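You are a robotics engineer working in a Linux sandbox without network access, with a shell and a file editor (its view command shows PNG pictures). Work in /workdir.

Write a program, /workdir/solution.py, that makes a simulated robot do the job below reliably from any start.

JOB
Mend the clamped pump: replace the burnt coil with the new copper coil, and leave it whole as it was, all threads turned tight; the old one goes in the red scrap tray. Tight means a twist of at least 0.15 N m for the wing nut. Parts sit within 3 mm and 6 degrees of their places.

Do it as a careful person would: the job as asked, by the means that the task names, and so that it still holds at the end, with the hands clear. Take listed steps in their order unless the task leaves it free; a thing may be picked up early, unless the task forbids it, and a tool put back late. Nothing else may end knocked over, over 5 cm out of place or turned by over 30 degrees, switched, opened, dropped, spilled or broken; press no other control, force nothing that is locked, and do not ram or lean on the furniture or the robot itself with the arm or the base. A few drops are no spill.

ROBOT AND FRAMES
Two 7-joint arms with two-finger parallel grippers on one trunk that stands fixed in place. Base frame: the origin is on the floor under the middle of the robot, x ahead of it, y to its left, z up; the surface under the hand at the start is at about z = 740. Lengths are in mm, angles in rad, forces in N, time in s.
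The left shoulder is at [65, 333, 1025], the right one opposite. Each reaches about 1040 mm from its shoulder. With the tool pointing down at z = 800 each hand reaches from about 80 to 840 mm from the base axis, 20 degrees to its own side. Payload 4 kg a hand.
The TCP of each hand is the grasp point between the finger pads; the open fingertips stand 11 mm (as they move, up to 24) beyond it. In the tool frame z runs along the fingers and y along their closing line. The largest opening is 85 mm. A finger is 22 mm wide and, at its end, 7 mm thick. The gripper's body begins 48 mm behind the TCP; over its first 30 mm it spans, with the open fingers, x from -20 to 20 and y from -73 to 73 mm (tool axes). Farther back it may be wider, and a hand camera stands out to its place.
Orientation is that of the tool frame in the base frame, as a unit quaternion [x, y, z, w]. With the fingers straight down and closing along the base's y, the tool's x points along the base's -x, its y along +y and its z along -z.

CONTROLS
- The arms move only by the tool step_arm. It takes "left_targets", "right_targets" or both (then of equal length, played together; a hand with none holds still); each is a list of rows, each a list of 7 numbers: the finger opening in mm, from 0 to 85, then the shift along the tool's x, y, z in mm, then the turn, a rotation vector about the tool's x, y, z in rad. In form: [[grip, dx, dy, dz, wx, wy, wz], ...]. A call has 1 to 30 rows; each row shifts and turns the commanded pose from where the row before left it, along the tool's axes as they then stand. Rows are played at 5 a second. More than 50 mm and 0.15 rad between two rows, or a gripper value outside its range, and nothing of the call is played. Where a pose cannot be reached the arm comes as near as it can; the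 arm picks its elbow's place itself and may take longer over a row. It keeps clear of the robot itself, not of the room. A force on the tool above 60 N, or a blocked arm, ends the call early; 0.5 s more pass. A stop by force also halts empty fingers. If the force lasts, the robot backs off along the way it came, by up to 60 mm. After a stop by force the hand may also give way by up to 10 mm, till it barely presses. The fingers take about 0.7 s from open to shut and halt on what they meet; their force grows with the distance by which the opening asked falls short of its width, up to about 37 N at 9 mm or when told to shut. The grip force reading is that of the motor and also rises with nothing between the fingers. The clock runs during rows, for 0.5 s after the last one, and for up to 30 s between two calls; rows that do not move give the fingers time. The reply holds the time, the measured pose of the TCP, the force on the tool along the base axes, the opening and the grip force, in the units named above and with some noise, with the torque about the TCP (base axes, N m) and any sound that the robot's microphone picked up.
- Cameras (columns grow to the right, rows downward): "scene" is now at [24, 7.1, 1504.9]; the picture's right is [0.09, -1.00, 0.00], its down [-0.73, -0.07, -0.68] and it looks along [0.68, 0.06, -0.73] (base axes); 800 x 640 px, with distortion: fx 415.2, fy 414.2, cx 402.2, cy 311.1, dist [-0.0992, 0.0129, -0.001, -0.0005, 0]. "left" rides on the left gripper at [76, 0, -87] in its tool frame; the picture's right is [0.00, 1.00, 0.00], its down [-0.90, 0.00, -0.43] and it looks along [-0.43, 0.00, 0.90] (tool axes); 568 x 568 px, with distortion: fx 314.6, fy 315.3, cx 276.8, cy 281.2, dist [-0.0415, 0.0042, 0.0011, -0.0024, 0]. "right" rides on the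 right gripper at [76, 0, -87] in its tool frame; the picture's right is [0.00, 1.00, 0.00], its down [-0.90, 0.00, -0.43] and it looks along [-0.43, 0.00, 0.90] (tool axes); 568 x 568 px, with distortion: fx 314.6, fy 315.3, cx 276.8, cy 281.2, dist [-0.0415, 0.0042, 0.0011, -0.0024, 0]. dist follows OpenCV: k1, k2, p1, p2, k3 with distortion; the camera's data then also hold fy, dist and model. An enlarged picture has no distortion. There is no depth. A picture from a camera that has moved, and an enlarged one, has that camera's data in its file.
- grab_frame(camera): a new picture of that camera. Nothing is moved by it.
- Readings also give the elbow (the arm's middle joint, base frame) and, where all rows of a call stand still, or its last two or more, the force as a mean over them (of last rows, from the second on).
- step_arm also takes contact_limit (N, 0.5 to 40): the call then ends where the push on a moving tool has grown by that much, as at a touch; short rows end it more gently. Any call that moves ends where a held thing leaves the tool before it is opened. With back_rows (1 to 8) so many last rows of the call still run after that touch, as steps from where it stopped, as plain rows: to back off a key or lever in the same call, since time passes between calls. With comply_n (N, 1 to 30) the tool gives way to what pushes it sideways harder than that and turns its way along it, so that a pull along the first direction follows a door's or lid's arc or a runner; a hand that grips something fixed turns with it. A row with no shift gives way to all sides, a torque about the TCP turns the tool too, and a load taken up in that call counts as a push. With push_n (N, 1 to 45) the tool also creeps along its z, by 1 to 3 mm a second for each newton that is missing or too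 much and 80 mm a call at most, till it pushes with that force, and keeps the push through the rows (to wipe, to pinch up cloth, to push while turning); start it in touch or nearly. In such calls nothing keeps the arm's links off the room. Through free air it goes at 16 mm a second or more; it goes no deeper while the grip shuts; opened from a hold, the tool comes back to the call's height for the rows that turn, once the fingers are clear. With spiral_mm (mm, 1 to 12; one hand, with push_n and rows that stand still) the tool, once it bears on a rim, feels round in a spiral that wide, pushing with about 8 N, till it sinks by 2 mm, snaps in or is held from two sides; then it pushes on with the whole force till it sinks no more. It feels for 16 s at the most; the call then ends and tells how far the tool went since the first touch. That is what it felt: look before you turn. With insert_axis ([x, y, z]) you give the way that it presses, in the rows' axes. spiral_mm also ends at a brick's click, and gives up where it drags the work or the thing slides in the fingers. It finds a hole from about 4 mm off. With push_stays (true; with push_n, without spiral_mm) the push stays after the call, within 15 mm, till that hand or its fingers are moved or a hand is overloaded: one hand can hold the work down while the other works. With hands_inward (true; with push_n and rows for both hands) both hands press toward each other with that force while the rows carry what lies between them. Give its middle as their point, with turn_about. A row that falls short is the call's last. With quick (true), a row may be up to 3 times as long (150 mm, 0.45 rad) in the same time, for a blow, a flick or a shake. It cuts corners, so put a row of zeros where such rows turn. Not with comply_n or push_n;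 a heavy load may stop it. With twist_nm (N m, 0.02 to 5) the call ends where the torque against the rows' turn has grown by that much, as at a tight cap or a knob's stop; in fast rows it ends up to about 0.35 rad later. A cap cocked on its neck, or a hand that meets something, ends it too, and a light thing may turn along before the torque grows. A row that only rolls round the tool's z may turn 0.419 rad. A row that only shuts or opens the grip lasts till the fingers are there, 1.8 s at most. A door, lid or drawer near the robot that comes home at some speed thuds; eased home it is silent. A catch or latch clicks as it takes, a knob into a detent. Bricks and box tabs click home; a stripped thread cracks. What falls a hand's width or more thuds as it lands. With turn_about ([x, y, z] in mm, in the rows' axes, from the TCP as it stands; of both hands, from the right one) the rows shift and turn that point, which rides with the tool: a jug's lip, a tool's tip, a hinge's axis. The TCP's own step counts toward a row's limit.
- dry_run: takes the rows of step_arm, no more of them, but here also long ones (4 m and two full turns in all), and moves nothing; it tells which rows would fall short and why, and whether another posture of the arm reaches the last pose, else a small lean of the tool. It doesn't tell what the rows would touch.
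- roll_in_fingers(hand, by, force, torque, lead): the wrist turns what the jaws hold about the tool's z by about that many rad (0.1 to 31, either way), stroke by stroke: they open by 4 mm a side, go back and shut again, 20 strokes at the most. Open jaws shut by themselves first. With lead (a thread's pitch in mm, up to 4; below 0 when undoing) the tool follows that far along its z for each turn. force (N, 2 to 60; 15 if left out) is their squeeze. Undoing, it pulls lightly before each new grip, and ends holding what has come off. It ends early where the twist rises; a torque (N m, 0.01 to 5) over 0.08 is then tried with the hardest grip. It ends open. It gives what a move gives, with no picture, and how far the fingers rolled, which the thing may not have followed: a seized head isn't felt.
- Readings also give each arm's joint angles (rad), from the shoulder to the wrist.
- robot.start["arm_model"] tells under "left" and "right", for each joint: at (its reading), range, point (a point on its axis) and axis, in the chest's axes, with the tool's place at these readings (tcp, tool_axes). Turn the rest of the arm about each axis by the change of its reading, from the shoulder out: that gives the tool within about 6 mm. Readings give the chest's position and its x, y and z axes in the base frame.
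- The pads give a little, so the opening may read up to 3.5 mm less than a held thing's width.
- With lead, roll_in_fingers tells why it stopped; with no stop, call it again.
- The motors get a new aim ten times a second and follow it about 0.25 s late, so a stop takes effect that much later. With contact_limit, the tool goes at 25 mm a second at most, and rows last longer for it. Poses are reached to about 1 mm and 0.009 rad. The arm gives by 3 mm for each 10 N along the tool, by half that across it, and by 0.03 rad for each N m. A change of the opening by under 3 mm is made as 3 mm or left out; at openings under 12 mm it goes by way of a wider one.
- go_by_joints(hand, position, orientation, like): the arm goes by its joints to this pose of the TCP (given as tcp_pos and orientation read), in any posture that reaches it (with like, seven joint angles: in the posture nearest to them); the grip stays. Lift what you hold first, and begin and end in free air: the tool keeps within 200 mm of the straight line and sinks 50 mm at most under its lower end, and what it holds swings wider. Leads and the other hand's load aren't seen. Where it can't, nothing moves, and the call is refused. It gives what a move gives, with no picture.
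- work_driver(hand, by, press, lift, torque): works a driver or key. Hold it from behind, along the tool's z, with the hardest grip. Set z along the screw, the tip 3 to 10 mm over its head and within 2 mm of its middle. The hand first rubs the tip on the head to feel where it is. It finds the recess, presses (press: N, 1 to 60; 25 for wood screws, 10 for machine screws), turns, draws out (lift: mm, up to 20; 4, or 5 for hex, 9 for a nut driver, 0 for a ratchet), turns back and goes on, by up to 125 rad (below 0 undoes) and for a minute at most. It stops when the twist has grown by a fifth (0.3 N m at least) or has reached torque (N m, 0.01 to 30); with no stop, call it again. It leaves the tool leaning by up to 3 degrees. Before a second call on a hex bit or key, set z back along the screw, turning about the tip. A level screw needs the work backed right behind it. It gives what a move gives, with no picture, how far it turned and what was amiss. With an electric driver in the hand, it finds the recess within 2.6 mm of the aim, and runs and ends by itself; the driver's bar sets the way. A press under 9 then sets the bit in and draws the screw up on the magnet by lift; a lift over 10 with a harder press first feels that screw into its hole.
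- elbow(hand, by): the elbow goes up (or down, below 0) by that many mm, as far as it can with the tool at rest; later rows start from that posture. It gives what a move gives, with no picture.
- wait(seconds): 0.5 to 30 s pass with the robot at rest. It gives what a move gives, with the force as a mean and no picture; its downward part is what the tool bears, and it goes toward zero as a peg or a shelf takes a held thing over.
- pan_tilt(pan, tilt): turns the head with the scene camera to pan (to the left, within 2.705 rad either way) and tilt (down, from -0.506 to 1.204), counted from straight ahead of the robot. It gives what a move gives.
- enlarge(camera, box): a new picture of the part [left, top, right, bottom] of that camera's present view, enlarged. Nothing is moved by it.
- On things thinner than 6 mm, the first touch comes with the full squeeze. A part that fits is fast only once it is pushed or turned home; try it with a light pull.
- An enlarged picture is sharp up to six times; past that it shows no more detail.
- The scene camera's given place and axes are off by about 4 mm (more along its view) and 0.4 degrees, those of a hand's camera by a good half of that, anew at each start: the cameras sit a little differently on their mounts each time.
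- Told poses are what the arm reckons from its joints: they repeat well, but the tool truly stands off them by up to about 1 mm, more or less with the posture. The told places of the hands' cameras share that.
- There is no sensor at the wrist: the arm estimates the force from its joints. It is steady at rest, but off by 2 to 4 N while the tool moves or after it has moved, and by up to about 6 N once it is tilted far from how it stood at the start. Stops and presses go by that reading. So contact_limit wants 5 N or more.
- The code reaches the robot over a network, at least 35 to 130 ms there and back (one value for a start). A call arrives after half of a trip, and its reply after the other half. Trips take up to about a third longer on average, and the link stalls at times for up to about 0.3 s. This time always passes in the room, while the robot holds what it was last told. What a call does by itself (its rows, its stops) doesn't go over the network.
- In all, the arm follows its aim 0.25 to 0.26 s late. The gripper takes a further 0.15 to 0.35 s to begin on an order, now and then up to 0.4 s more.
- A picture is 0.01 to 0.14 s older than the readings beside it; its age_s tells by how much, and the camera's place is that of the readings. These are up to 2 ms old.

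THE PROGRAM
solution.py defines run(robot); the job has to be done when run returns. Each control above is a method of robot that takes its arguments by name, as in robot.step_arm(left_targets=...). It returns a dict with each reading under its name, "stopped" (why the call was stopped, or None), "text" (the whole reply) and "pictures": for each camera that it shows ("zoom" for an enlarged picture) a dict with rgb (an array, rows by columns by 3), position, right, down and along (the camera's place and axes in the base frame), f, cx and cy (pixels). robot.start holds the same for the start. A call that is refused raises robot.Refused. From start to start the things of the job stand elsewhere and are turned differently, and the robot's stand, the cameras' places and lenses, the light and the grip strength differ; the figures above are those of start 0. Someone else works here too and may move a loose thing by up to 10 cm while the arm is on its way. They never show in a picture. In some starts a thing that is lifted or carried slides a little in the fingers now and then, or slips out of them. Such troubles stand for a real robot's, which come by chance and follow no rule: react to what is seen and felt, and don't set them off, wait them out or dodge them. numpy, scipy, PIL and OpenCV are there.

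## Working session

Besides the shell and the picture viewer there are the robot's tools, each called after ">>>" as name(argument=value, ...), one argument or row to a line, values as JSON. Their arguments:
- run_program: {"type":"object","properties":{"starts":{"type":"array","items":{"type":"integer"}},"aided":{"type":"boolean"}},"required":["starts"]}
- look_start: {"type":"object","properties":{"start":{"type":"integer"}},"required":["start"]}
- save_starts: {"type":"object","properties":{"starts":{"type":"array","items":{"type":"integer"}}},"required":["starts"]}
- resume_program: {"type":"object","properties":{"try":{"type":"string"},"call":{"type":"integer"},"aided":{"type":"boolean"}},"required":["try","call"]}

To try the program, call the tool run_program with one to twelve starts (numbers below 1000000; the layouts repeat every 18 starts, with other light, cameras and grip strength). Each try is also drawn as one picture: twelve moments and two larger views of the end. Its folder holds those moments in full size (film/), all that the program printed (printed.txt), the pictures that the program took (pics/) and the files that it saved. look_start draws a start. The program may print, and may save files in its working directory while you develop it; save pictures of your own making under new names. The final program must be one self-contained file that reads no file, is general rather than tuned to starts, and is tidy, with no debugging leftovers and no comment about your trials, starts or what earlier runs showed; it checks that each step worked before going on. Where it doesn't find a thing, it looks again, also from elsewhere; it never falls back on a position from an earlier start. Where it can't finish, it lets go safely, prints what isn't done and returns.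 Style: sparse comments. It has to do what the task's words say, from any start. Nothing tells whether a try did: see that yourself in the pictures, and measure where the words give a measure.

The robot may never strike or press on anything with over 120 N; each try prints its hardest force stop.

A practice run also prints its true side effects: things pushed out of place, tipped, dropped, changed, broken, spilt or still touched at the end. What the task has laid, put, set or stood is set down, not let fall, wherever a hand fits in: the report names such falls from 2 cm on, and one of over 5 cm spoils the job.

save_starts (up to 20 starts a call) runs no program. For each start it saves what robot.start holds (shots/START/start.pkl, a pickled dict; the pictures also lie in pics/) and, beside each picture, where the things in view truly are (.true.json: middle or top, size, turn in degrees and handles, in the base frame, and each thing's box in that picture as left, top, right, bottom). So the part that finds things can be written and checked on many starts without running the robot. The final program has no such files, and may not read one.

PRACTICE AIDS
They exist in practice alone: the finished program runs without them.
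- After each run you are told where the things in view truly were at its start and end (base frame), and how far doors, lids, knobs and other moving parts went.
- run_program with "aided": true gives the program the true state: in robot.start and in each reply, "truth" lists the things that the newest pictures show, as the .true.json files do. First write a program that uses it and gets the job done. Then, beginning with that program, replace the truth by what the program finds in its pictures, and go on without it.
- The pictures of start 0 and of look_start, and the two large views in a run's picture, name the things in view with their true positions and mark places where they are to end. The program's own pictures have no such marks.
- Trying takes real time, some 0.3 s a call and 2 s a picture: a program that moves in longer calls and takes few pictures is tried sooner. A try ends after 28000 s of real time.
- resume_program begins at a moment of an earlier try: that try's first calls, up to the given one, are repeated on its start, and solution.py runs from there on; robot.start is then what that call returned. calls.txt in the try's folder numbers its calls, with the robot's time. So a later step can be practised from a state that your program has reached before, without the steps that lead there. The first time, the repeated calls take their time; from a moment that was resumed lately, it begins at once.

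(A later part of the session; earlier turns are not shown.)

```bash
cd /workdir; cat src/3_arm.py
```

```text
# -------------------------------------------------------------------- arms

UPPER_ARM, FOREARM, WRIST, REACH = 420.8, 314.3, 309.5, 730.0
HAND_CAMERA = frame((76, 0, -87), np.c_[Y, (-0.902, 0, -0.431), (-0.431, 0, 0.902)])
STILL = [np.zeros(6)]


class Failure(Exception):
    """The job can't go on."""


class Mishap(Exception):
    """A step went wrong in a way that another attempt may mend."""


class Arm:
    def __init__(self, robot, side):
        self.robot, self.side, self.sign = robot, side, 1 if side == 'left' else -1
        base = robot.start['arm_model'][side]['point'][0]
        self.shoulder = np.array(robot.start['chest position']) + [base[0], base[1], 0]
        self.camera, self.calibrated = Camera(robot, side), False
        self.opening, self.load, self.resting = 85.0, None, False
        self.read(robot.start)

    def read(self, reply):
        axes = Rotation.from_quat(reply[self.side + '_orientation']).as_matrix()
        self.pose = frame(reply[self.side + '_tcp_pos'], axes)
        self.camera.pose = self.pose @ HAND_CAMERA
        self.width, self.moment = reply[self.side + '_grip_width'], np.array(reply[self.side + '_moment'])
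        self.joints = np.array(reply[self.side + '_joint angles'])
        if self.load:
            self.load.pose = self.pose @ self.load.in_hand
            if self.width < 0.5 * self.load.grip.width:
                part, self.load = self.load, None
                part.place = None
                raise Mishap(f'the {part.name} slipped out of the fingers')

    def body(self):
        return hand_shape(round(min(self.width, 85)), False), self.pose

    def wrist(self, pose):
        return pose[:3, 3] - WRIST * pose[:3, 2] - self.shoulder

    def bearing(self, pose):
        return np.arctan2(*self.wrist(pose)[1::-1])

    def posture(self, pose):
        """The joint angles for a pose with the elbow up, or None where there are none."""
        wrist, bearing, tool = self.wrist(pose), self.bearing(pose), pose[:3, 2]
        span = norm(wrist)
        if not 290 < span < REACH:
            return None
        bend = np.arccos((span ** 2 - UPPER_ARM ** 2 - FOREARM ** 2) / (2 * UPPER_ARM * FOREARM))
        lift = np.arccos(wrist[2] / span) - np.arctan2(FOREARM * np.sin(bend), UPPER_ARM + FOREARM * np.cos(bend))
        ahead, hinge = np.array([[np.cos(bearing), np.sin(bearing), 0], [-np.sin(bearing), np.cos(bearing), 0]])
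        forearm = ahead * np.sin(lift + bend) + Z * np.cos(lift + bend)
        pivot = unit(np.cross(forearm, tool))
        swivel, nod = angle_about(forearm, hinge, pivot), np.arccos(forearm @ tool)
        roll = angle_about(tool, pivot, -pose[:3, 1])
        if abs(swivel) > 1.7 or not 0.3 < nod < 1.97 or abs(roll) > 2.85:
            return None
        return np.array([-self.sign * bearing, lift, 0, bend, self.sign * swivel, nod, self.sign * roll])

    def within_reach(self, pose):
        """The pose, drawn level toward the shoulder as far as it has to be."""
        wrist = self.wrist(pose)
        excess = norm(wrist[:2]) - np.sqrt(max((REACH - 2) ** 2 - wrist[2] ** 2, 0))
        return frame(-max(excess, 0) * unit(wrist * [1, 1, 0])) @ pose

    def toward(self, pose, vector):
        """The pose shifted by as much of the vector as stays within reach."""
        for share in np.linspace(1, 0, 41):
            if norm(self.wrist(pose) + share * vector) < REACH:
                break
        return frame(share * vector) @ pose

    def play(self, rows, **options):
        """Play rows of shifts and turns; tells why they were cut short, if they were."""
        for i in range(0, len(rows), 30):
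            targets = [[float(v) for v in (self.opening, *row)] for row in rows[i:i + 30]]
            reply = self.robot.step_arm(**{self.side + '_targets': targets}, **options)
            self.read(reply)
            if reply['stopped']:
                return reply['stopped']
        return None

    def rows_to(self, target, step):
        """A straight way to a pose, turning round the way that the wrist allows."""
        axes, shift = self.pose[:3, :3], target[:3, 3] - self.pose[:3, 3]
        normal = np.cross(axes[:, 2], target[:3, 2])
        swing = unit(normal) * np.arctan2(norm(normal), axes[:, 2] @ target[:3, 2])
        roll = angle_about(target[:3, 2], turn(swing) @ axes[:, 0], target[:3, 0])
        joints = self.posture(target)
        if joints is not None:
            wanted = self.sign * (joints[6] - self.joints[6]) + self.bearing(self.pose) - self.bearing(target)
            roll = wanted + wrap(roll - wanted)
        count = int(max(1, np.ceil(norm(shift) / step), np.ceil((norm(swing) + abs(roll)) / 0.145)))
        way = [turn(swing * t) @ axes @ turn(Z * roll * t) for t in np.linspace(0, 1, count + 1)]
        return [np.r_[a.T @ shift / count, rotvec(a.T @ b)] for a, b in zip(way, way[1:])]

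    def rows_by(self, vector, step):
        count = int(max(1, np.ceil(norm(vector) / step)))
        return [np.r_[vector @ self.pose[:3, :3] / count, 0, 0, 0]] * count

    @staticmethod
    def rows_round(angle, step=0.4):
        count = int(max(1, np.ceil(abs(angle) / step)))
        return [np.r_[0, 0, 0, 0, 0, angle / count]] * count

    def error(self, target):
        """How far the tool is from a pose, counting a turn by what it does to a held part."""
        return norm(target[:3, 3] - self.pose[:3, 3]) + 30 * norm(rotvec(inv(self.pose) @ target))

    def move(self, target, step=40.0, **options):
        self.resting = False
        if self.play(self.rows_to(target, step), **options):
            raise Mishap(f'the {self.side} hand met something on its way')

    def settle(self, target, tolerance=0.7, **options):
        for _ in range(4):
            if self.error(target) > tolerance:
                self.move(target, 10.0, **options)
        if self.error(target) > 5:
            raise Mishap(f'the {self.side} hand fell short of its aim')

    def open_to(self, opening):
        if opening != self.opening:
            self.opening, self.load = opening, None
            self.play(STILL)

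    def back_off(self):
        self.move(self.toward(self.pose, -70 * self.pose[:3, 2]), 15.0)

    def jump(self, target):
        """Go by the joints, high in free air, so that the elbow ends up."""
        joints = self.posture(target)
        self.resting = False
        self.read(self.robot.go_by_joints(
            hand=self.side, position=target[:3, 3].tolist(), like=None if joints is None else joints.tolist(),
            orientation=Rotation.from_matrix(target[:3, :3]).as_quat().tolist()))

    def facing(self, point, roll):
        """The upright tool pose at a point with the wrist rolled so far from its middle."""
        return frame(point, downward(self.bearing(frame(point, downward(0))) + PI - roll))
```

```bash
cd /workdir; sed -n 1,470p src/4_job.py
```

```text
# ------------------------------------------------------------------- parts

BENCH_LEVEL = 740.0
THREAD_PITCH, THREAD_TURNS, WING = 1.0, 6.1, 3.2
STROKE_END, TIGHT = 1.7, 0.15
SEEN, CLEARLY_SEEN, ATTEMPTS = 0.4, 0.52, 20
FLAT, ASKEW = (4, 4, 0.2, 0.002, 0.002, 0.1), (3, 3, 2.5, 0.07, 0.07, 0.08)
ALONG_X, ALONG_Y = (PI / 2, -PI / 2), (0.0, PI)
HALF_TURN = frame(axes=turn(Z * PI))
PAD = np.array([(x, 0, -z) for x in fan(12.5, 1.25) for z in np.r_[-1:3:0.7, 3.5:28:1.3]])
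PAD_CORE = (np.abs(PAD[:, 0]) < 9.5) & (PAD[:, 2] < -1)


class Grip:
    """A way to hold a part: the fingers shut round a point of it, and their tips reach on by depth.

    Its flaw is a cost for a poor hold; with a low grip the tips touch what the part lies on.
    """

    def __init__(self, width, opening, point, depth, axes, flaw=0.0):
        self.width, self.opening, self.point, self.flaw, self.low = width, opening, point, flaw, False
        self.pose = frame(point - axes[:, 2] * (fingertip(width) - depth), axes)


class Kind:
    """What is known of a sort of part.

    Its sides are the lean and roll, in degrees, of the ways it may lie; from a lean below steady it rights itself.
    """

    def __init__(self, shape, tint, grips=(), sides=(), symmetric=True, body=None, steady=0.5):
        self.shape, self.tint, self.grips, self.steady = shape, tint, grips, steady
        self.sides = [turn(X * tilt) @ turn(Z * roll) for tilt, roll in np.radians(sides)]
        self.symmetric, self.body = symmetric, body or shape


def usual_grips(width, opening, height, depth, yaws, pitches=(0.0,)):
    return [Grip(width, opening, Z * height, depth, downward(yaw, pitch)) for yaw in yaws for pitch in pitches]


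COIL_GRIPS = usual_grips(38, 56, 19, 5, ALONG_X, fan(0.4, 0.2)) + usual_grips(34, 52, 19, 5, ALONG_Y, fan(0.4, 0.2))
KINDS = {
    'tray': Kind(TRAY, 'red', body=TRAY_WALLS),
    'coil': Kind(COIL, 'red', COIL_GRIPS, [(90, 0), (90, 90)], body=COIL_BODY),
    'burnt': Kind(BURNT_COIL, 'dark', COIL_GRIPS, [(90, 0), (90, 90)], body=COIL_BODY),
    'bridge': Kind(BRIDGE, 'blue', usual_grips(34, 56, 4.5, 3, ALONG_X), [(15, 0), (15, 90), (35, 90), (90, 0)]),
    'ring': Kind(RING, 'red', usual_grips(53, 68, 4, 2.5, ALONG_X + ALONG_Y), [(15, 0)]),
    'housing': Kind(HOUSING, 'dark', usual_grips(56, 75, 27, 9, ALONG_X),
                    [(26, 0), (180, 0)] + [(tilt, roll) for tilt in (58, 90, 147) for roll in (75, 90, 105)],
                    steady=0.25),
    'cover': Kind(COVER, 'pale', usual_grips(28, 50, 34, 8, ALONG_X + ALONG_Y),
                  [(28, 52), (28, 128), (132, 39), (132, 141), (180, 0)]
                  + [(tilt, roll) for tilt in (90, 120) for roll in range(-120, -59, 15)], symmetric=False),
    'nut': Kind(NUT, 'pale', usual_grips(WING, 18, 14, 2.8, ALONG_Y),
                [(90, 0), (90, 17), (90, -17), (105, 0), (120, 0), (68, 38), (68, -38), (46, 90), (180, 0)]),
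}


class Part:
    """A loose thing.

    Its seat is in the pump's frame, and entry is how far above that it first meets the pump.
    Its place is 'seat', 'pump' (on it, but not seated), 'bench', 'tray', 'hand' or None (lost).
    """

    def __init__(self, name, kind, seat=None, entry=0.0):
        self.name, self.kind, self.shape = name, KINDS[kind], KINDS[kind].shape
        self.seat, self.entry = frame(seat or (0, 0, 0)), entry
        self.place = 'seat' if seat else None
        self.pose = self.in_hand = self.grip = None
        self.unscrewed, self.slack, self.tried = 0.0, False, []

    @property
    def middle(self):
        return apply(self.pose, self.shape.middle)

    def bottom(self, pose):
        return apply(pose, self.kind.body.points)[:, 2].min()

    def found_at(self, pose, place):
        """Of two poses that look alike, the one that is turned less from the last is taken."""
        poses = [pose, pose @ HALF_TURN] if self.kind.symmetric else [pose]
        last = pose if self.pose is None else self.pose
        self.pose, self.place = min(poses, key=lambda other: norm(rotvec(inv(last) @ other))), place

    def pinch(self, tips):
        """The grip that comes of shutting the fingers with their tips at a pose; None if it would twist the part."""
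        pad, line = apply(tips, PAD), tips[:3, 1]
        faces = [40 - self.kind.body.entry(pad + 40 * s * line, -s * line[None], 0).min(0) for s in BOTH]
        back, front = (face[PAD_CORE].max() for face in faces)
        if not 2 < back + front < 70:
            return None
        a, b = (PAD[PAD_CORE & (face > face[PAD_CORE].max() - 0.4)] for face in faces)
        skew = norm(np.maximum(a.min(0) - b.max(0), b.min(0) - a.max(0)).clip(0)) / (back + front)
        brink = faces[0].max() + faces[1].max() - back - front
        if skew > 0.33 or brink > 3:
            return None
        middle = (a.mean(0) + b.mean(0)) * Z / 2 + Y * (front - back) / 2
        point = apply(tips, middle)
        flaw = 4 * brink + 5 * skew + 5 / np.sqrt(min(len(a), len(b))) + norm(point - self.shape.middle) / 15
        return Grip(back + front, round(back + front + 12), point, -middle[2], tips[:3, :3], flaw)

    def makeshift_grip(self, point, axes):
        """The deepest grip at a point of the part, with the tool at these axes; None if it is no good."""
        up, floor = self.pose[2, :3], self.bottom(self.pose)
        sag = np.abs(up @ axes[:, :2]) @ (11, self.shape.radius / 2 + 10)
        depth = min(10, (apply(self.pose, point)[2] - floor - sag - 0.3) / -(up @ axes[:, 2]))
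        grip = self.pinch(frame(point + depth * axes[:, 2], axes))
        if grip is None:
            return None
        hands = [hand_shape(opening, False) for opening in (round(grip.width + 3), grip.opening)]
        height = min(apply(self.pose @ grip.pose, hand.points)[:, 2].min() for hand in hands) - floor
        points = apply(inv(grip.pose), self.kind.body.points[:800])
        grip.low = height < 1.2
        return grip if height > 0 and all(hand.gaps(points).min() > 0 for hand in hands) else None

    def makeshift_grips(self):
        """Grips at any slant, for a part that lies on its side, far away or hemmed in."""
        axes, rounds = self.pose[:3, :3], [turn(Z * angle) for angle in np.arange(24) * PI / 12]
        lines = [axes @ spin @ X for spin in rounds]
        if lean(self.pose) > 0.3:
            lines += [spin @ unit(np.cross(Z, axes[:, 2])) for spin in rounds]
        grips = []
        for line in (line for line in lines if abs(line[2]) < 0.62):
            across = unit(np.cross(Z, line))
            for pitch, share in itertools.product(fan(0.75, 0.25), (0.4, 0.8, 1.1, 1.45)):
                tool = axes.T @ np.c_[across, line, np.cross(across, line)] @ turn(Y * pitch)
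                grips.append(self.makeshift_grip(Z * share * self.shape.middle[2], tool))
        return [grip for grip in grips if grip]

    def stance(self, in_hand):
        """How the part stands when it is let go: as nearly upright as the hand can tip it."""
        angle = slant(inv(in_hand)) * (abs(in_hand[1, 2]) < 0.7)
        axes = downward(0, np.clip(angle, -0.6, np.clip(angle - 0.3, 0.6, 1.15))) @ in_hand[:3, :3]
        pose = frame(axes=turn(-Z * heading(axes)) @ axes if lean(axes) > 0.25 else np.eye(3))
        return raised(pose, -self.bottom(pose))

    def drawback(self, grip):
        """The cost of a grip that is poor, leaves the part leaning, or is like one that has been tried."""
        alike = sum(norm(rotvec(inv(old.pose) @ grip.pose)) < 0.4 for old in self.tried)
        angle = lean(self.stance(inv(grip.pose)))
        return grip.flaw + 3 * angle + 7 * (angle > self.kind.steady) + 1.5 * alike

    def held_well(self):
        slide = self.grip.pose @ self.in_hand
        return norm(apply(slide, self.grip.point) - self.grip.point) < 9 and norm(rotvec(slide)) < 0.2


# --------------------------------------------------------------------- job

class Job:
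    def __init__(self, robot):
        self.robot, self.troubles = robot, (Failure, Mishap, robot.Refused)
        self.arms = [Arm(robot, 'left'), Arm(robot, 'right')]
        self.scene = Camera(robot, 'scene')
        self.nuts = [Part('right wing nut', 'nut', (0, -STUD_Y, 118), 9),
                     Part('left wing nut', 'nut', (0, STUD_Y, 118), 9)]
        self.cover = Part('cover', 'cover', (0, 0, 112), 15)
        self.ring = Part('seal ring', 'ring', (0, 0, 104.3), 21)
        self.housing = Part('rotor housing', 'housing', (0, 0, 73), 31)
        self.bridge = Part('terminal bridge', 'bridge', (0, 0, 62), 28)
        self.burnt = Part('burnt coil', 'burnt', (0, -LEG_Y, 24), 66)
        self.sound = Part('sound coil', 'coil', (0, LEG_Y, 24))
        self.new = Part('new coil', 'coil', entry=66)
        self.tray = Part('scrap tray', 'tray')
        self.parts = [*self.nuts, self.cover, self.housing, self.bridge, self.burnt, self.sound, self.new, self.tray]
        self.pump = self.bare = self.clutter = None
        self.level = BENCH_LEVEL
        self.assemblies = {}

    # ---- what is where

    def assembly(self, without=None):
        """The stand with the parts that sit on it, as one shape; the nuts are left out."""
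        seated = [p for p in self.parts if p.place == 'seat' and p is not without and p not in self.nuts]
        key = tuple((p.shape, p.seat[1, 3]) for p in seated)
        if key not in self.assemblies:
            self.assemblies[key] = joined([(STAND, np.eye(4))] + [(p.shape, p.seat) for p in seated])
        return self.assemblies[key]

    def loose(self, without=None):
        return [(p.kind.body, p.pose) for p in self.parts if p is not without and p.pose is not None
                and p.place is not None and (p.place != 'seat' or p in self.nuts)]

    def others(self, part=None):
        return self.loose(part) + ([] if self.pump is None else [(self.assembly(part), self.pump)])

    def set_pump(self, pose):
        self.pump = pose
        for part in self.parts:
            if part.place == 'seat':
                part.pose = raised(pose @ part.seat, THREAD_PITCH * part.unscrewed)

    def over_pump(self, points):
        return (np.abs(apply(inv(self.pump), points)[..., :2]) < (55, 85)).all(-1)

    def floor(self, points):
        """The height of what lies under points: the bench, the pump's plate or the tray's floor."""
        height = self.level + PLATE * self.over_pump(points)
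        if self.tray.place is None:
            return height
        return height + TRAY_FLOOR * (np.abs(apply(inv(self.tray.pose), points)[..., :2]) < (60, 45)).all(-1)

    def standing(self, part, pose):
        floor = self.level if part is self.tray else self.floor(apply(pose, part.shape.middle))
        return raised(pose, floor - part.bottom(pose))

    def grounded(self, shot, part, pose):
        """A picture tells little of distance, so a part is slid along the line of sight till it rests."""
        points, sight = apply(pose, part.kind.body.points), apply(pose, part.shape.middle) - shot.eye
        rise = np.max(self.floor(points) - points[:, 2])
        return frame(sight * rise / sight[2]) @ pose if -70 < rise * part.shape.radius < 160 else pose

    def clearance(self, pose):
        """How far a part has to be lifted from a pose to be free of the pump."""
        return (self.level + STUD_TOP + 8 - pose[2, 3]) * self.over_pump(pose[:3, 3])

    def shot(self, arm, point=None, radius=None):
        return arm.camera.shot(point, radius, [arm.body()])

    # ---- seeing

    def candidates(self, wide, part, tried):
        """Where a picture has a part's colour; new things on what was bare bench come first."""
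        around = (self.pump if part.pose is None else part.pose)[:2, 3]
        height, radius = self.level + max(part.shape.middle[2], PLATE + 1), part.shape.radius
        plan = Plan(wide, height)
        mask = tinted(plan.rgb, part.kind.tint) & plan.shown & (norm(Plan.POINTS - around, axis=2) < 480)
        for shift in grid(3, 4):
            points = np.c_[Plan.POINTS[mask], np.full(mask.sum(), height)] + shift
            mask[mask] = ~wide.blocked(points, self.others(part))

        def doubt(place):
            return (norm(place - around) + 250 * (not self.bare[Plan.cells(place)])
                    + 200 * sum(norm(place - old) < radius for old in tried))

        return [np.r_[place, height] for place in sorted(plan.patches(mask, 1.2 * radius, 0.08), key=doubt)[:7]]

    def fit(self, shot, part, poses, shifts, step, play, keep=4):
        """Match a part; if its two ends differ, the other way round is tried too."""
        best = match(shot, part.shape, poses, shifts, step, play, self.others(part), keep=keep)
        if not part.kind.symmetric:
            other = match(shot, part.shape, [best[1] @ HALF_TURN], grid(1, 1), step, play, self.others(part), keep=1)
            best = max(best, other, key=rank)
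        return best

    def hunt(self, camera, blockers, part, tried):
        """Look closely at the likely places of a part; gives the merit and the pose of the best fit."""
        radius, step = part.shape.radius, max(1.5, part.shape.radius / 20)
        turns = np.arange(0, 2 * PI, 2 * step / radius)
        upright = (turns[turns < PI] if part.kind.symmetric else turns, [np.eye(3)])
        stances = [(FLAT, *upright)]
        if part.pose is not None and part.kind.sides:
            stances += [(ASKEW, *upright), (ASKEW, turns, part.kind.sides)]
        best = (0.0, None)
        for point in self.candidates(camera.shot(blockers=blockers), part, tried):
            tried.append(point[:2])
            shot = camera.shot(point, 1.6 * radius + 25, blockers)
            shifts = grid(0.5 * radius + 15, step)
            shifts[:, 2] = (self.floor(point + shifts) - self.floor(point)) * (part is not self.tray)
            for play, angles, sides in stances:
                if best[0] < 0.72:
                    poses = [self.standing(part, frame(point, turn(Z * angle) @ side) @ frame(-part.shape.middle))
                             for angle in angles for side in sides]
                    best = max(best, self.fit(shot, part, poses, shifts, step, play, keep=8), key=rank)
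            if best[0] > CLEARLY_SEEN:
                break
        return best

    def hover(self, arm, roll=0.0):
        self.bring(arm)
        self.travel(arm, arm.within_reach(arm.facing(apply(self.pump, 200 * Z), roll * arm.sign)))

    def hunt_on_pump(self, arm, part):
        """Look for a part on or over its seat, where it may sit askew."""
        self.hover(arm, 1.5)
        self.refit_pump(arm)
        seat = self.pump @ part.seat
        middle = apply(seat, part.shape.middle)
        shot = self.shot(arm, middle + Z * part.entry / 2, part.shape.radius + part.entry / 2 + 15)
        turns = fan(0.35, 0.07) if part in (self.cover, self.housing) else fan(PI / 2, 0.12)
        poses = [nudged(spun(seat, angle), 0, tilt, middle) for tilt in grid(0.24, 0.12) for angle in turns]
        shifts = np.concatenate([grid(8, 2) + Z * height for height in np.arange(-2, part.entry + 5, 2)])
        return self.fit(shot, part, poses, shifts, 2.0, ASKEW, keep=12)

    def search(self, part):
        """Find a part that isn't where it was thought to be, from one place after another."""
        around = self.pump if part.pose is None else part.pose
        offsets = [(0, 0), (-110, 0), (90, 0), (0, 200), (0, -200), (-200, 250), (-200, -250), (100, 160), (100, -160)]
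        part.place, best, tried = None, (SEEN, None, None), []
        if part is self.housing:  # a fall may have shaken the ring off
            part.shape = BARE_HOUSING
        for i, offset in enumerate(offsets[2 * (part.pose is None):]):
            point = np.r_[around[:2, 3] + offset, self.level + 250]
            arm = min(self.arms, key=lambda a: norm(point - a.shoulder) + 200 * a.resting - 1e4 * bool(a.load))
            self.bring(arm)
            if not arm.load:
                arm.open_to(85.0)
            if i == 0 and part.pose is not None and part.entry and apart(around, self.pump @ part.seat) < 60:
                best = max(best, (*self.hunt_on_pump(arm, part), 'pump'), key=rank)
            if best[0] < CLEARLY_SEEN:
                self.travel(arm, arm.within_reach(arm.facing(point, (0, 1.3, -1.3)[i % 3])))
                best = max(best, (*self.hunt(arm.camera, [arm.body()], part, tried), 'bench'), key=rank)
            if best[0] > CLEARLY_SEEN:
                break
        if best[1] is None:
            raise Failure(f'the {part.name} is nowhere to be seen')
        part.found_at(*best[1:])
        if part not in self.nuts and self.seated(part):
            part.place = 'seat'

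    def seated(self, part):
        offset = inv(self.pump @ part.seat) @ part.pose
        yaw = wrap(2 * heading(offset)) / 2 if part.kind.symmetric else heading(offset)
        return norm(offset[:3, 3]) < 2.5 and lean(offset) < 0.05 and (abs(yaw) < 0.1 or part is self.ring)

    def find_pump(self):
        shape = self.assembly()
        plan = Plan(self.scene.shot(), self.level + 10)
        for place in sorted(plan.patches(tinted(plan.rgb, 'blue'), 130, 0.08), key=lambda p: norm(p - (600, 0)))[:10]:
            shot = self.scene.shot(np.r_[place, self.level + 60], 170)
            poses = [frame((*place, self.level), turn(Z * angle)) for angle in np.arange(0, 2 * PI, PI / 30)]
            merit, pose = match(shot, shape, poses, grid(65, 3.5), 3.5, (5, 5, 2, 0.003, 0.003, 0.1), keep=6)
            if merit > SEEN:
                return pose
        return None

    def survey(self):
        for arm in self.arms:
            self.rest(arm)
        pan, tilt = self.robot.start['head pan, tilt']
        for swing in (0, 0.5, -0.5, 1.0, -1.0):
            if swing:
                self.robot.pan_tilt(pan=pan + swing, tilt=tilt)
            pose = self.find_pump()
            if pose is not None:
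                break
        else:
            raise Failure('the pump is nowhere to be seen')
        self.set_pump(pose)
        wide = self.scene.shot()
        plan = Plan(wide, self.level)
        self.bare = cv2.medianBlur(plan.bare(self.pump[:3, 3] - 150 * X).astype(np.uint8), 3)
        for part in (self.tray, self.new):
            merit, pose = self.hunt(self.scene, [], part, [])
            if merit > SEEN:
                part.found_at(pose, 'bench')
        self.clutter = (self.bare == 0) & plan.shown & (norm(Plan.POINTS - self.pump[:2, 3], axis=2) < 550)
        points = np.c_[Plan.POINTS[self.clutter], np.full(self.clutter.sum(), self.level)]
        self.clutter[self.clutter] = ~wide.blocked(points, self.others())
        for part in (self.tray, self.new):
            if part.place is None:
                self.search(part)

    def calibrate(self, arm):
        """Learn how the hand's camera sits from views of the pump from all sides."""
        arm.open_to(85.0)
        shape, shots = self.assembly(), []
        middle = apply(self.pump, 85 * Z)
        for roll, pitch in ((1.8, 0), (0, 0), (-1.8, 0), (-2.2, -0.5)):
            tool = arm.facing(middle, roll * arm.sign) @ frame(axes=turn(Y * pitch))
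            camera = tool @ HAND_CAMERA
            tool = frame(middle - 250 * camera[:3, 2] - camera[:3, 3]) @ tool
            self.travel(arm, arm.within_reach(raised(tool, max(0, self.headroom(arm, tool)))))
            arm.play(STILL)
            shots.append(self.shot(arm, middle, 125))
            poses = [spun(self.pump, angle) for angle in (0, -0.05, 0.05)]
            merit, pose = match(shots[-1], shape, poses, grid(16, 2), 2, (4, 4, 3, 0.003, 0.003, 0.05), self.loose())
            if merit < 0.8 * SEEN:
                raise Mishap('the pump does not show as it should')
            self.set_pump(pose)
        for shot in shots:
            shot.blockers += self.loose()
        arm.camera.mount, pose = calibrate(shots, shape, self.pump)
        self.set_pump(levelled(pose))
        self.level, arm.calibrated = pose[2, 3], True

    def refit_pump(self, arm, without=None):
        """The arm's error changes with its posture, so the pump is measured anew before work on it."""
        shot = self.shot(arm, apply(self.pump, 60 * Z), 115)
        shape = self.assembly(without)
        others = self.loose() + ([(without.shape, without.pose)] if without and without.place == 'seat' else [])
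        pose = refine(shot, shape, self.pump, (1.5, 1.5, 0.05, 0, 0, 0.003), 2.5, others)
        if agreement(shot, shape, pose, others) > SEEN:
            self.set_pump(frame(np.r_[pose[:2, 3], self.level], pose[:3, :3]))

    def look(self, arm, part):
        """Measure a part from where the hand is; False where it isn't there."""
        if part.place == 'seat':
            self.refit_pump(arm, part)
        shot = self.shot(arm, part.middle, part.shape.radius + 18)

        def near(pose, turns, reach, step, play):
            return self.fit(shot, part, [spun(pose, angle) for angle in turns], grid(reach, step), step, play)

        if part.place == 'seat' and part in self.nuts:
            best = near(part.pose, np.arange(0, PI, 0.08), 1, 1, (0.5, 0.5, 0.5, 0.005, 0.005, 0.1))
        elif part.place == 'seat':
            best = near(part.pose, [0], 3, 1, (1, 1, 0.5, 0.01, 0.01, 0.03))
        elif part.place == 'pump':
            best = near(part.pose, [0], 4, 1, ASKEW)
        else:
            best = (0.0, None)
            if lean(part.pose) < 0.3:
                best = near(self.standing(part, levelled(part.pose)), fan(0.3, 0.075), 15, 1.5, FLAT)
            if best[0] < 0.6 or lean(part.pose) > 0.03:
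                merit, pose = near(part.pose, fan(0.3, 0.075), 15, 1.5, ASKEW)
                best = max(best, (0.9 * merit, self.grounded(shot, part, pose)), key=rank)
        if best[0] > SEEN:
            part.pose = best[1]
        return best[0] > SEEN

    def look_at_load(self, arm):
        """Measure how the part lies in the fingers, where it may have slid or turned; True if it shows."""
        part, axes = arm.load, arm.pose[:3, :3]
        if part in self.nuts:  # the pads hide it
            return True
        gripped = arm.pose @ inv(part.grip.pose)
        shot = self.shot(arm, apply(gripped, part.shape.middle) + 8 * axes[:, 2], part.shape.radius + 18)
        shifts = grid(21, 1.5, axes[:, 0], axes[:, 2]) + 10 * axes[:, 2]
        twists = fan(0.25, 0.05) if part in (self.cover, self.housing) else [0]
        best = (SEEN, None)
        for spins in ([(0, a, b) for a in fan(0.25, 0.06) for b in twists], np.outer(fan(1.6, 0.06), Y)):
            poses = [nudged(gripped, 0, axes @ spin, apply(gripped, part.grip.point)) for spin in spins]
            fit = match(shot, part.shape, poses, shifts, 1.5, (1, 0.4, 1, 0.01, 0.03, 0.03), (), axes, keep=10)
            best = max(best, fit, key=rank)
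            if best[0] > CLEARLY_SEEN:
                break
        if best[1] is not None:
            part.pose, part.in_hand = best[1], inv(arm.pose) @ best[1]
        return best[1] is not None

    # ---- getting about

    def headroom(self, arm, tool):
        """How far a tool pose has to be raised for the hand and its load to pass over the pump."""
        lowest = apply(tool, hand_shape(round(min(arm.width, 85))).points)[:, 2].min()
        if arm.load:
            lowest = min(lowest, apply(tool @ arm.load.in_hand, arm.load.shape.points)[:, 2].min())
        return self.level + (self.assembly().points[:, 2].max() if self.pump is not None else 200) + 12 - lowest

    def travel(self, arm, target):
        """Go to a pose by a way that leads over all things on the bench, with room for a load to slide."""
        way = [target]
        if apart(arm.pose, target) + 80 * norm(rotvec(inv(arm.pose) @ target)) > 15:
            up, down = (Z * max(0, self.headroom(arm, pose) + 18 * bool(arm.load)) for pose in (arm.pose, target))
            way = [arm.toward(arm.pose, up), arm.within_reach(frame(up) @ arm.pose),
                   arm.within_reach(frame(down) @ target), arm.toward(target, down), target]
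        for pose in way:
            if arm.error(pose) > 4:
                low = self.headroom(arm, pose) > 1 and pose[2, 3] < arm.pose[2, 3]
                arm.move(pose, 15.0 if low else 25.0 if arm.load else 40.0)
        arm.settle(target, 3.0)

    def rise(self, arm):
        if self.pump is not None:
            lift = max(0, self.headroom(arm, arm.pose))
            self.travel(arm, arm.toward(arm.pose, Z * lift))
            self.travel(arm, arm.within_reach(raised(arm.pose, max(0, self.headroom(arm, arm.pose)) + 70)))

    def rest(self, arm):
        if not arm.resting:
            self.rise(arm)
            arm.jump(arm.facing(np.array([270, 520 * arm.sign, self.level + 340]), 0.0))
            arm.resting = True

    def bring(self, arm):
        """Make an arm ready for work, with the other one out of its way."""
```

```bash
cd /workdir; sed -n 471,910p src/4_job.py
```

```text
        for other in self.arms:
            if other is not arm:
                self.rest(other)
        if not arm.load and (arm.resting or abs(arm.joints[2]) > 0.7):
            self.rise(arm)
            arm.jump(arm.facing(np.r_[self.pump[:2, 3] - (150, -60 * arm.sign), self.level + 290], 0.0))
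        if not arm.calibrated:
            self.calibrate(arm)

    # ---- planning

    def spots(self, part):
        """Costs and poses of free places on the bench, if it can be off the ways of other loads."""
        radius, hub = part.shape.radius, self.pump[:2, 3]

        def distance(pose):
            return norm(Plan.POINTS - pose[:2, 3], axis=2)

        def room(mask):
            return cv2.distanceTransform(np.uint8(mask), cv2.DIST_L2, 5) * Plan.CELL

        free = (room(self.bare) > radius + 30) & (distance(self.pump) > 150 + radius) & (distance(self.pump) < 450)
        cost = (distance(self.pump @ part.seat) / 100 + np.maximum(0, 120 - room(~self.clutter)) / 40
                + np.maximum(0, Plan.POINTS[..., 0] - hub[0] + 40) / 40)
        for shape, pose in self.loose(part):
            free &= distance(pose) > radius + shape.radius + 35
            way = unit(pose[:2, 3] - hub)
            along, aside = (Plan.POINTS - hub) @ way, (Plan.POINTS - hub) @ (way[1], -way[0])
            cost += 0.8 * ((along > 0) & (np.abs(aside) < 0.7 * (radius + shape.radius)) & (apart(pose, self.pump) > 90))
            if lean(pose) > 0.3 or part.place == 'bench':
                cost += np.maximum(0, 160 - distance(pose)) / 40
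        places = []
        while free.any() and len(places) < 16:
            places.append((cost[free].min(), Plan.POINTS[free][np.argmin(cost[free])]))
            free &= norm(Plan.POINTS - places[-1][1], axis=2) > 55
        return [(cost + 0.2 * abs(angle), frame((*place, self.level), turn(Z * (heading(self.pump) + angle))))
                for cost, place in places for angle in np.arange(-3, 5) * PI / 4]

    def goals(self, part, place):
        """Costs and poses that would do for a part at a place."""
        if place == 'seat':
            count = 8 if part in (*self.nuts, self.ring) else 2 if part is self.new else 1
            return [(0.0, spun(self.pump @ part.seat, 2 * PI * i / count)) for i in range(count)]
        if place == 'tray':
            return [(norm(offset) / 20, self.tray.pose @ frame(offset + TRAY_FLOOR * Z, turn(Z * angle)))
                    for offset in grid(15, 15) for angle in np.arange(12) * PI / 6]
        return self.spots(part)

    def strain(self, arm, part, grip, tool, pose):
        """The cost of holding a part at a pose with the tool at another; infinite where that can't be done."""
        stations = [tool, tool @ frame(-45 * Z), raised(tool, max(self.clearance(pose), 45))]
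        postures = [arm.posture(station) for station in stations]
        if tool[2, 2] > -0.3 or any(joints is None for joints in postures) or (arm.wrist(tool) + arm.shoulder)[0] < 250:
            return np.inf
        hand = hand_shape(grip.opening)
        points = apply(tool, hand.points)
        room = np.min(points[:, 2] + 0.1 * hand.points[:, 2].clip(-120, 0)) - self.level + 4
        for (shape, at), back in itertools.product(self.others(part), (0, 35, 70) if tool[2, 2] > -0.95 else (0,)):
            local = inv(at) @ tool @ frame(-back * Z)
            near = apply(local, hand.points)
            near = near[norm(near - shape.middle, axis=1) < shape.radius + 25]
            if len(near) and room > 1:
                thing = apply(inv(local), shape.points[:1200])
                room = min(room, shape.gaps(near).min(), np.min(hand.gaps(thing) + 0.3 * (thing[:, 2] + 60).clip(-50, 0)))
        if room < 1:
            return np.inf
        return (max(0, max(norm(arm.wrist(station)) for station in stations) - 705) / 12
                + 2 * max(0, abs(postures[0][6]) - 2.2) + 3 * np.arccos(min(1, -tool[2, 2])) + max(0, 5 - room) / 4
                + 15 * np.mean(self.clutter[Plan.cells(points)] & (points[:, 2] < self.level + 160)))

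    def best_goal(self, arm, part, grip, in_hand, goals, limit=np.inf):
        stance, best = part.stance(in_hand), (limit, None)
        for cost, goal in sorted(goals, key=rank):
            if cost < best[0]:
                goal = goal @ stance
                best = min(best, (cost + self.strain(arm, part, grip, goal @ inv(in_hand), goal), goal), key=rank)
        return best

    def plan(self, part, grips, goals):
        """The arm and the grip that bring a part to one of the goals most easily, or None."""
        starts = [(self.strain(arm, part, grip, part.pose @ grip.pose, part.pose) + drawback
                   + arm.resting + 2 * (not arm.calibrated), arm, grip)
                  for grip, drawback in zip(grips, map(part.drawback, grips)) for arm in self.arms]
        least, choice = np.inf, None
        for i, (cost, arm, grip) in enumerate(sorted(starts, key=rank)):
            if cost < least and (i < 24 or not choice):
                rest, goal = self.best_goal(arm, part, grip, inv(grip.pose), goals, least - cost)
                if goal is not None:
                    least, choice = cost + rest, (arm, grip)
        return choice

    def relays(self, part, place):
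        """Places on the bench, the cheaper where an arm that serves the goal can take the part from them."""
        goals = self.goals(part, place)
        arms = [arm for arm in self.arms if any(
            self.best_goal(arm, part, grip, inv(grip.pose), goals)[1] is not None for grip in part.kind.grips)]
        return [(cost + 10 * all(norm(arm.wrist(frame(pose[:3, 3] + 100 * Z, downward(0)))) > 690 for arm in arms), pose)
                for cost, pose in self.spots(part)]

    # ---- handling

    def shut_on(self, arm, part, grip):
        arm.open_to(0.0)
        if abs(arm.width - grip.width) > (5 if grip.flaw and grip.width > 8 else 2.5):
            arm.open_to(grip.opening)
            arm.back_off()
            raise Mishap(f'the fingers missed the {part.name}')
        arm.load, part.grip, part.in_hand = part, grip, inv(grip.pose)

    def approach(self, arm, part, grip):
        """Go up to a part and measure it; False where it lies so differently that a new plan is due."""
        self.bring(arm)
        expected, tool = part.pose.copy(), part.pose @ grip.pose
        arm.open_to(grip.opening)
        self.travel(arm, arm.toward(tool, -70 * tool[:3, 2]))
        if self.look(arm, part):
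            return apart(part.pose, expected) < 12
        self.search(part)
        return False

    def take(self, arm, part, grip):
        """Grip a part and lift it; tells whether that was done."""
        if not self.approach(arm, part, grip):
            return False
        if grip.flaw:
            part.tried.append(grip)
        if part in self.nuts and apart(part.pose, self.pump @ part.seat) < 3:
            self.unscrew(arm, part)
        else:
            tool = raised(part.pose @ grip.pose, 2 * grip.low)
            arm.settle(tool @ frame(-42 * Z), contact_limit=12)
            arm.move(tool, 8.0, contact_limit=10)
            arm.settle(tool, 0.6 if grip.low else 1.2, contact_limit=10)
            if grip.low:
                arm.play(arm.rows_by(-8 * Z, 1), contact_limit=7)
                arm.play(arm.rows_by(Z * (0.2 + fingertip(grip.width) - fingertip(grip.opening)), 2))
            self.shut_on(arm, part, grip)
        part.place = 'hand'
        if arm.play(arm.rows_by(Z * max(self.clearance(part.pose), 15), 5.0), contact_limit=20):
            raise Mishap(f'the {part.name} caught on something')
        return True

    def lower(self, arm, goal, limit):
        """Let the load down till it bears; tells how far above its goal it then is."""
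        arm.play(arm.rows_by(Z * (goal[2, 3] - 4 - arm.load.pose[2, 3]), 2.5), contact_limit=limit)
        return arm.load.pose[2, 3] - goal[2, 3]

    def feel_in(self, arm, goal):
        """Feel round for the way in; tells how far above its goal the load then is."""
        arm.play(STILL * 5, push_n=7, spiral_mm=4, insert_axis=(-Z @ arm.pose[:3, :3]).tolist())
        return arm.load.pose[2, 3] - goal[2, 3]

    def let_go(self, arm, place):
        part = arm.load
        part.place = place if lean(part.pose) < part.kind.steady else None
        part.pose = levelled(part.pose)
        arm.open_to(part.grip.opening)
        arm.back_off()

    def aim(self, arm, goals):
        part = arm.load
        goal = self.best_goal(arm, part, part.grip, part.in_hand, goals)[1]
        if goal is None:
            raise Mishap(f'the {part.name} cannot be brought to its place in this grip')
        return goal

    def set_down(self, arm, goals, place):
        part = arm.load
        goal = self.aim(arm, goals)
        self.travel(arm, arm.toward(goal @ inv(part.in_hand), Z * (70 if place == 'tray' else 40)))
        self.look_at_load(arm)
        if place == 'tray':
            if not self.look(arm, self.tray):
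                self.search(self.tray)
            goal = self.aim(arm, self.goals(part, place))
            self.travel(arm, arm.toward(goal @ inv(part.in_hand), Z * 45))
        elif not part.held_well():
            goal = self.aim(arm, self.spots(part))
            self.travel(arm, arm.toward(goal @ inv(part.in_hand), Z * 20))
        arm.settle(raised(goal, 10) @ inv(part.in_hand), 2.0, contact_limit=8)
        if self.lower(arm, goal, 5) > 3 and self.lower(arm, goal, 9) > 5:
            self.bare[norm(Plan.POINTS - goal[:2, 3], axis=2) < 30] = 0
            raise Mishap(f'something lies where the {part.name} was to go')
        self.let_go(arm, place)
        if part.place is None or not self.look(arm, part):
            self.search(part)

    def line_up(self, arm, goal):
        """Bring the load to just above where it enters the pump; gives the goal as it is seen from there."""
        part = arm.load
        seat = inv(self.pump) @ goal
        above = raised(goal, self.level + STUD_TOP + 10 - goal[2, 3]) @ inv(part.in_hand)
        self.travel(arm, arm.toward(above, Z * 20))
        if not self.look_at_load(arm) or not part.held_well():
            raise Mishap(f'the {part.name} has shifted in the fingers')
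        self.refit_pump(arm)
        goal = self.pump @ seat
        arm.settle(raised(goal, self.level + STUD_TOP + 6 - goal[2, 3]) @ inv(part.in_hand), 1.5, contact_limit=8)
        arm.settle(raised(goal, part.entry + 5) @ inv(part.in_hand), 0.5, contact_limit=8)
        return goal

    def insert(self, arm):
        part = arm.load
        goal = self.line_up(arm, self.aim(arm, self.goals(part, 'seat')))
        gap = self.lower(arm, goal, 6)
        for _ in range(3):
            if gap > 1.5 and apart(part.pose, goal) < 4:
                gap = self.feel_in(arm, goal)
        if gap > 3 or apart(part.pose, goal) > 4:
            arm.play(arm.rows_by(Z * (part.entry + 10 - gap), 5.0), contact_limit=25)
            raise Mishap(f'the {part.name} did not go home')
        self.let_go(arm, 'seat')
        part.pose = goal
        if not self.look(arm, part):
            self.search(part)

    # ---- wing nuts

    def grip_wings(self, arm, nut, way):
        """Take a nut on its stud afresh; tells how far the wrist can then turn it that way."""
        pose = frame(np.r_[nut.pose[:2, 3], self.level + nut.seat[2, 3] + THREAD_PITCH * max(nut.unscrewed, 0)],
                     turn(Z * heading(nut.pose)))
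        options = [(arm.sign * joints[6], grip) for grip in nut.kind.grips
                   for joints in [arm.posture(pose @ grip.pose)] if joints is not None]
        if not options:
            raise Mishap('a wing nut is out of reach')
        roll, grip = min(options, key=lambda item: way * item[0])
        tool = pose @ grip.pose
        arm.open_to(grip.opening)
        back = sum(row[5] for row in arm.rows_to(tool, 40))
        arm.play(arm.rows_by(Z * (tool[2, 3] + 14 - arm.pose[2, 3]), 20) + STILL + arm.rows_round(back))
        arm.settle(raised(tool, 14), 1.0)
        arm.move(tool, 5.0, contact_limit=10)
        self.shut_on(arm, nut, grip)
        return STROKE_END - way * roll

    def turn_nut(self, arm, angle, step, **options):
        nut, before = arm.load, arm.pose
        stopped = arm.play(arm.rows_round(angle, step), **options)
        turned = angle_about(-Z, before[:3, 0], arm.pose[:3, 0])
        nut.unscrewed -= (angle / 2 + wrap(turned - angle / 2)) / (2 * PI)
        return stopped

    def comes_off(self, arm):
        """Pull lightly at the held nut."""
        height = arm.pose[2, 3]
        arm.play(arm.rows_by(4 * Z, 2) + STILL)
        return arm.pose[2, 3] - height > 1.8

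    def end_stroke(self, arm, start):
        """Let a nut go; half a turn has led the hand to the other side of the stud."""
        nut = arm.load
        arm.open_to(nut.grip.opening)
        nut.pose[:2, 3] = (start[:2, 3] + arm.pose[:2, 3]) / 2

    def unscrew(self, arm, nut):
        nut.slack = True
        while nut.unscrewed < 2 * THREAD_TURNS:
            room = self.grip_wings(arm, nut, -1)
            start = arm.pose
            self.turn_nut(arm, -room, 0.3)
            if nut.unscrewed > THREAD_TURNS / 2 and self.comes_off(arm):
                return
            self.end_stroke(arm, start)
        raise Failure(f'the {nut.name} does not come off')

    def start_thread(self, arm):
        nut = arm.load
        goal = raised(self.pump @ nut.seat, THREAD_PITCH * THREAD_TURNS)
        tool = arm.facing((goal @ inv(nut.in_hand))[:3, 3], -STROKE_END)
        goal = self.line_up(arm, spun(goal, heading(tool @ nut.in_hand) - heading(goal)))
        for _ in range(3):
            gap = self.lower(arm, goal, 5)
            if gap > 1.5:
                gap = self.feel_in(arm, goal)
            if not -2 < gap < 6 or apart(nut.pose, goal) > 4.5:
                break
            nut.unscrewed, start = THREAD_TURNS, arm.pose
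            self.turn_nut(arm, PI, 0.2, push_n=4)
            if not self.comes_off(arm):
                nut.slack = True
                return self.let_go(arm, 'seat')
            arm.move(raised(start, 5))
        arm.play(arm.rows_by(12 * Z, 4))
        raise Mishap(f'the {nut.name} did not take on its thread')

    def stroke(self, arm, nut):
        """Turn a nut on as far as the wrist goes; True once it twists back hard enough to part the fingers."""
        if nut.unscrewed < -2:
            raise Failure(f'the {nut.name} does not get tight')
        room = self.grip_wings(arm, nut, 1)
        start, snug, parted = arm.pose, arm.width, False
        while room > 0.05:
            near, before = nut.unscrewed < 0.6, nut.unscrewed
            self.turn_nut(arm, min(room, 0.25 if near else PI / 2), 0.07 if near else 0.3, twist_nm=0.6)
            room -= max(0.05, 2 * PI * (before - nut.unscrewed))
            if arm.width > snug + (0.2 if parted else 1.2):
                return True
            parted = arm.width > snug + 0.2
        self.end_stroke(arm, start)
        return False

    def tighten(self, nut):
        """Turn a started nut tight; False if no hand can get at it."""
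        choice = self.plan(nut, nut.kind.grips, self.goals(nut, 'seat'))
        if choice is None:
            return False
        arm, grip = choice
        while self.approach(arm, nut, grip) and nut.place == 'seat':
            while not self.stroke(arm, nut):
                pass
            loaded = arm.moment[2]
            arm.open_to(grip.opening)
            twist = loaded - arm.moment[2]
            if twist > 2 * TIGHT:
                arm.back_off()
                if nut.unscrewed > 1.5:  # it binds too early
                    return self.carry(nut, 'bench')
                nut.slack, nut.unscrewed = False, 0.0
                print(f'The {nut.name} is tight at {twist:.2f} N m.')
                break
        return True

    # ---- the whole

    def carry(self, part, place):
        """Move a part to a place, or to the bench where no one grip serves both ends; False if none serves."""
        goals = self.goals(part, place)
        choice = self.plan(part, part.kind.grips, goals) if lean(part.pose) < 0.7 else None
        if choice is None:
            grips = part.makeshift_grips()
            choice = self.plan(part, grips, goals) if place == 'tray' else None
        if choice is None:
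            place, goals = 'bench', self.relays(part, place)
            choice = self.plan(part, part.kind.grips + grips, goals)
        if choice is None:
            return False
        arm, grip = choice
        if self.take(arm, part, grip):
            if place != 'seat':
                self.set_down(arm, goals, place)
            elif part in self.nuts:
                self.start_thread(arm)
            else:
                self.insert(arm)
        return True

    def make_room(self, part):
        """Move the nearest loose part away from one that no hand can get at; else doubt what was seen."""
        around = [p for p in self.parts if p.place in ('bench', 'pump') and p not in (part, self.tray)
                  and apart(p.pose, part.pose) < p.shape.radius + 110]
        if not any(self.carry(p, 'bench') for p in sorted(around, key=lambda p: apart(p.pose, part.pose))):
            part.place = None
            raise Mishap(f'no hand can get at the {part.name}')

    def free_hands(self):
        for arm in self.arms:
            if arm.load and arm.load.place == 'seat':
                self.let_go(arm, 'seat')
            elif arm.load:
                self.set_down(arm, self.spots(arm.load), 'bench')

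    def deliver(self, part, place):
        for _ in range(ATTEMPTS):
            try:
                self.free_hands()
                for lost in self.parts:
                    if lost.place is None:
                        self.search(lost)
                if part.place == place and not (place == 'seat' and part.slack):
                    return part.tried.clear()
                if not (self.tighten(part) if part.place == place else self.carry(part, place)):
                    self.make_room(part)
            except Mishap as mishap:
                print(f'Trying again: {mishap}.')
        raise Failure(f'the {part.name} could not be brought to its place')

    def tell_coils(self):
        """See which of the two bared coils is the burnt one."""
        arm = min(self.arms, key=lambda a: a.resting)
        self.hover(arm)
        shot = self.shot(arm, apply(self.pump, 50 * Z), 70)
        shares = [shot.tint_share(COIL, part.pose, self.others(part)) for part in (self.burnt, self.sound)]
        if shares[0] > shares[1]:
            self.burnt.seat, self.sound.seat = self.sound.seat, self.burnt.seat
            self.set_pump(self.pump)
        self.new.seat = self.burnt.seat

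    def check_housing(self):
        """The impeller and the seal ring ride on the housing, but a fall may have shaken them off."""
        self.housing.shape = BARE_HOUSING
        self.parts.append(self.ring)
        self.set_pump(self.pump)
        arm = min(self.arms, key=lambda a: a.resting)
        self.hover(arm, 1.5)
        if self.shot(arm, self.ring.middle, 40).tint_share(HUB, self.housing.pose) < 0.25:
            raise Failure('the impeller has fallen out')
        if not (self.look(arm, self.ring) and self.seated(self.ring)):
            self.ring.place = None
            self.deliver(self.ring, 'seat')

    def steps(self):
        def moves(words, parts, place):
            return [(f'{words} the {part.name}', functools.partial(self.deliver, part, place)) for part in parts]

        return [('find the things', self.survey),
                *moves('take off', [*self.nuts, self.cover, self.housing, self.bridge], 'bench'),
                ('tell which coil is burnt', self.tell_coils),
                *moves('scrap', [self.burnt], 'tray'),
                *moves('fit', [self.new, self.bridge, self.housing], 'seat'),
                ('check the impeller and the seal ring', self.check_housing),
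                *moves('fit', [self.cover, *self.nuts], 'seat')]

    def withdraw(self):
        """Leave with empty hands, whatever has happened."""
        for _ in range(3):
            with contextlib.suppress(*self.troubles):
                self.free_hands()
        for arm in self.arms:
            with contextlib.suppress(*self.troubles):
                if arm.load:
                    self.lower(arm, frame(Z * self.level), 6)
                    self.let_go(arm, None)
            with contextlib.suppress(*self.troubles):
                self.rest(arm)


def run(robot):
    job = Job(robot)
    steps = job.steps()
    try:
        while steps:
            steps[0][1]()
            steps.pop(0)
    except job.troubles as trouble:
        print(f'Stopped: {trouble}. Not done: {"; ".join(name for name, _ in steps)}.')
    job.withdraw()
```

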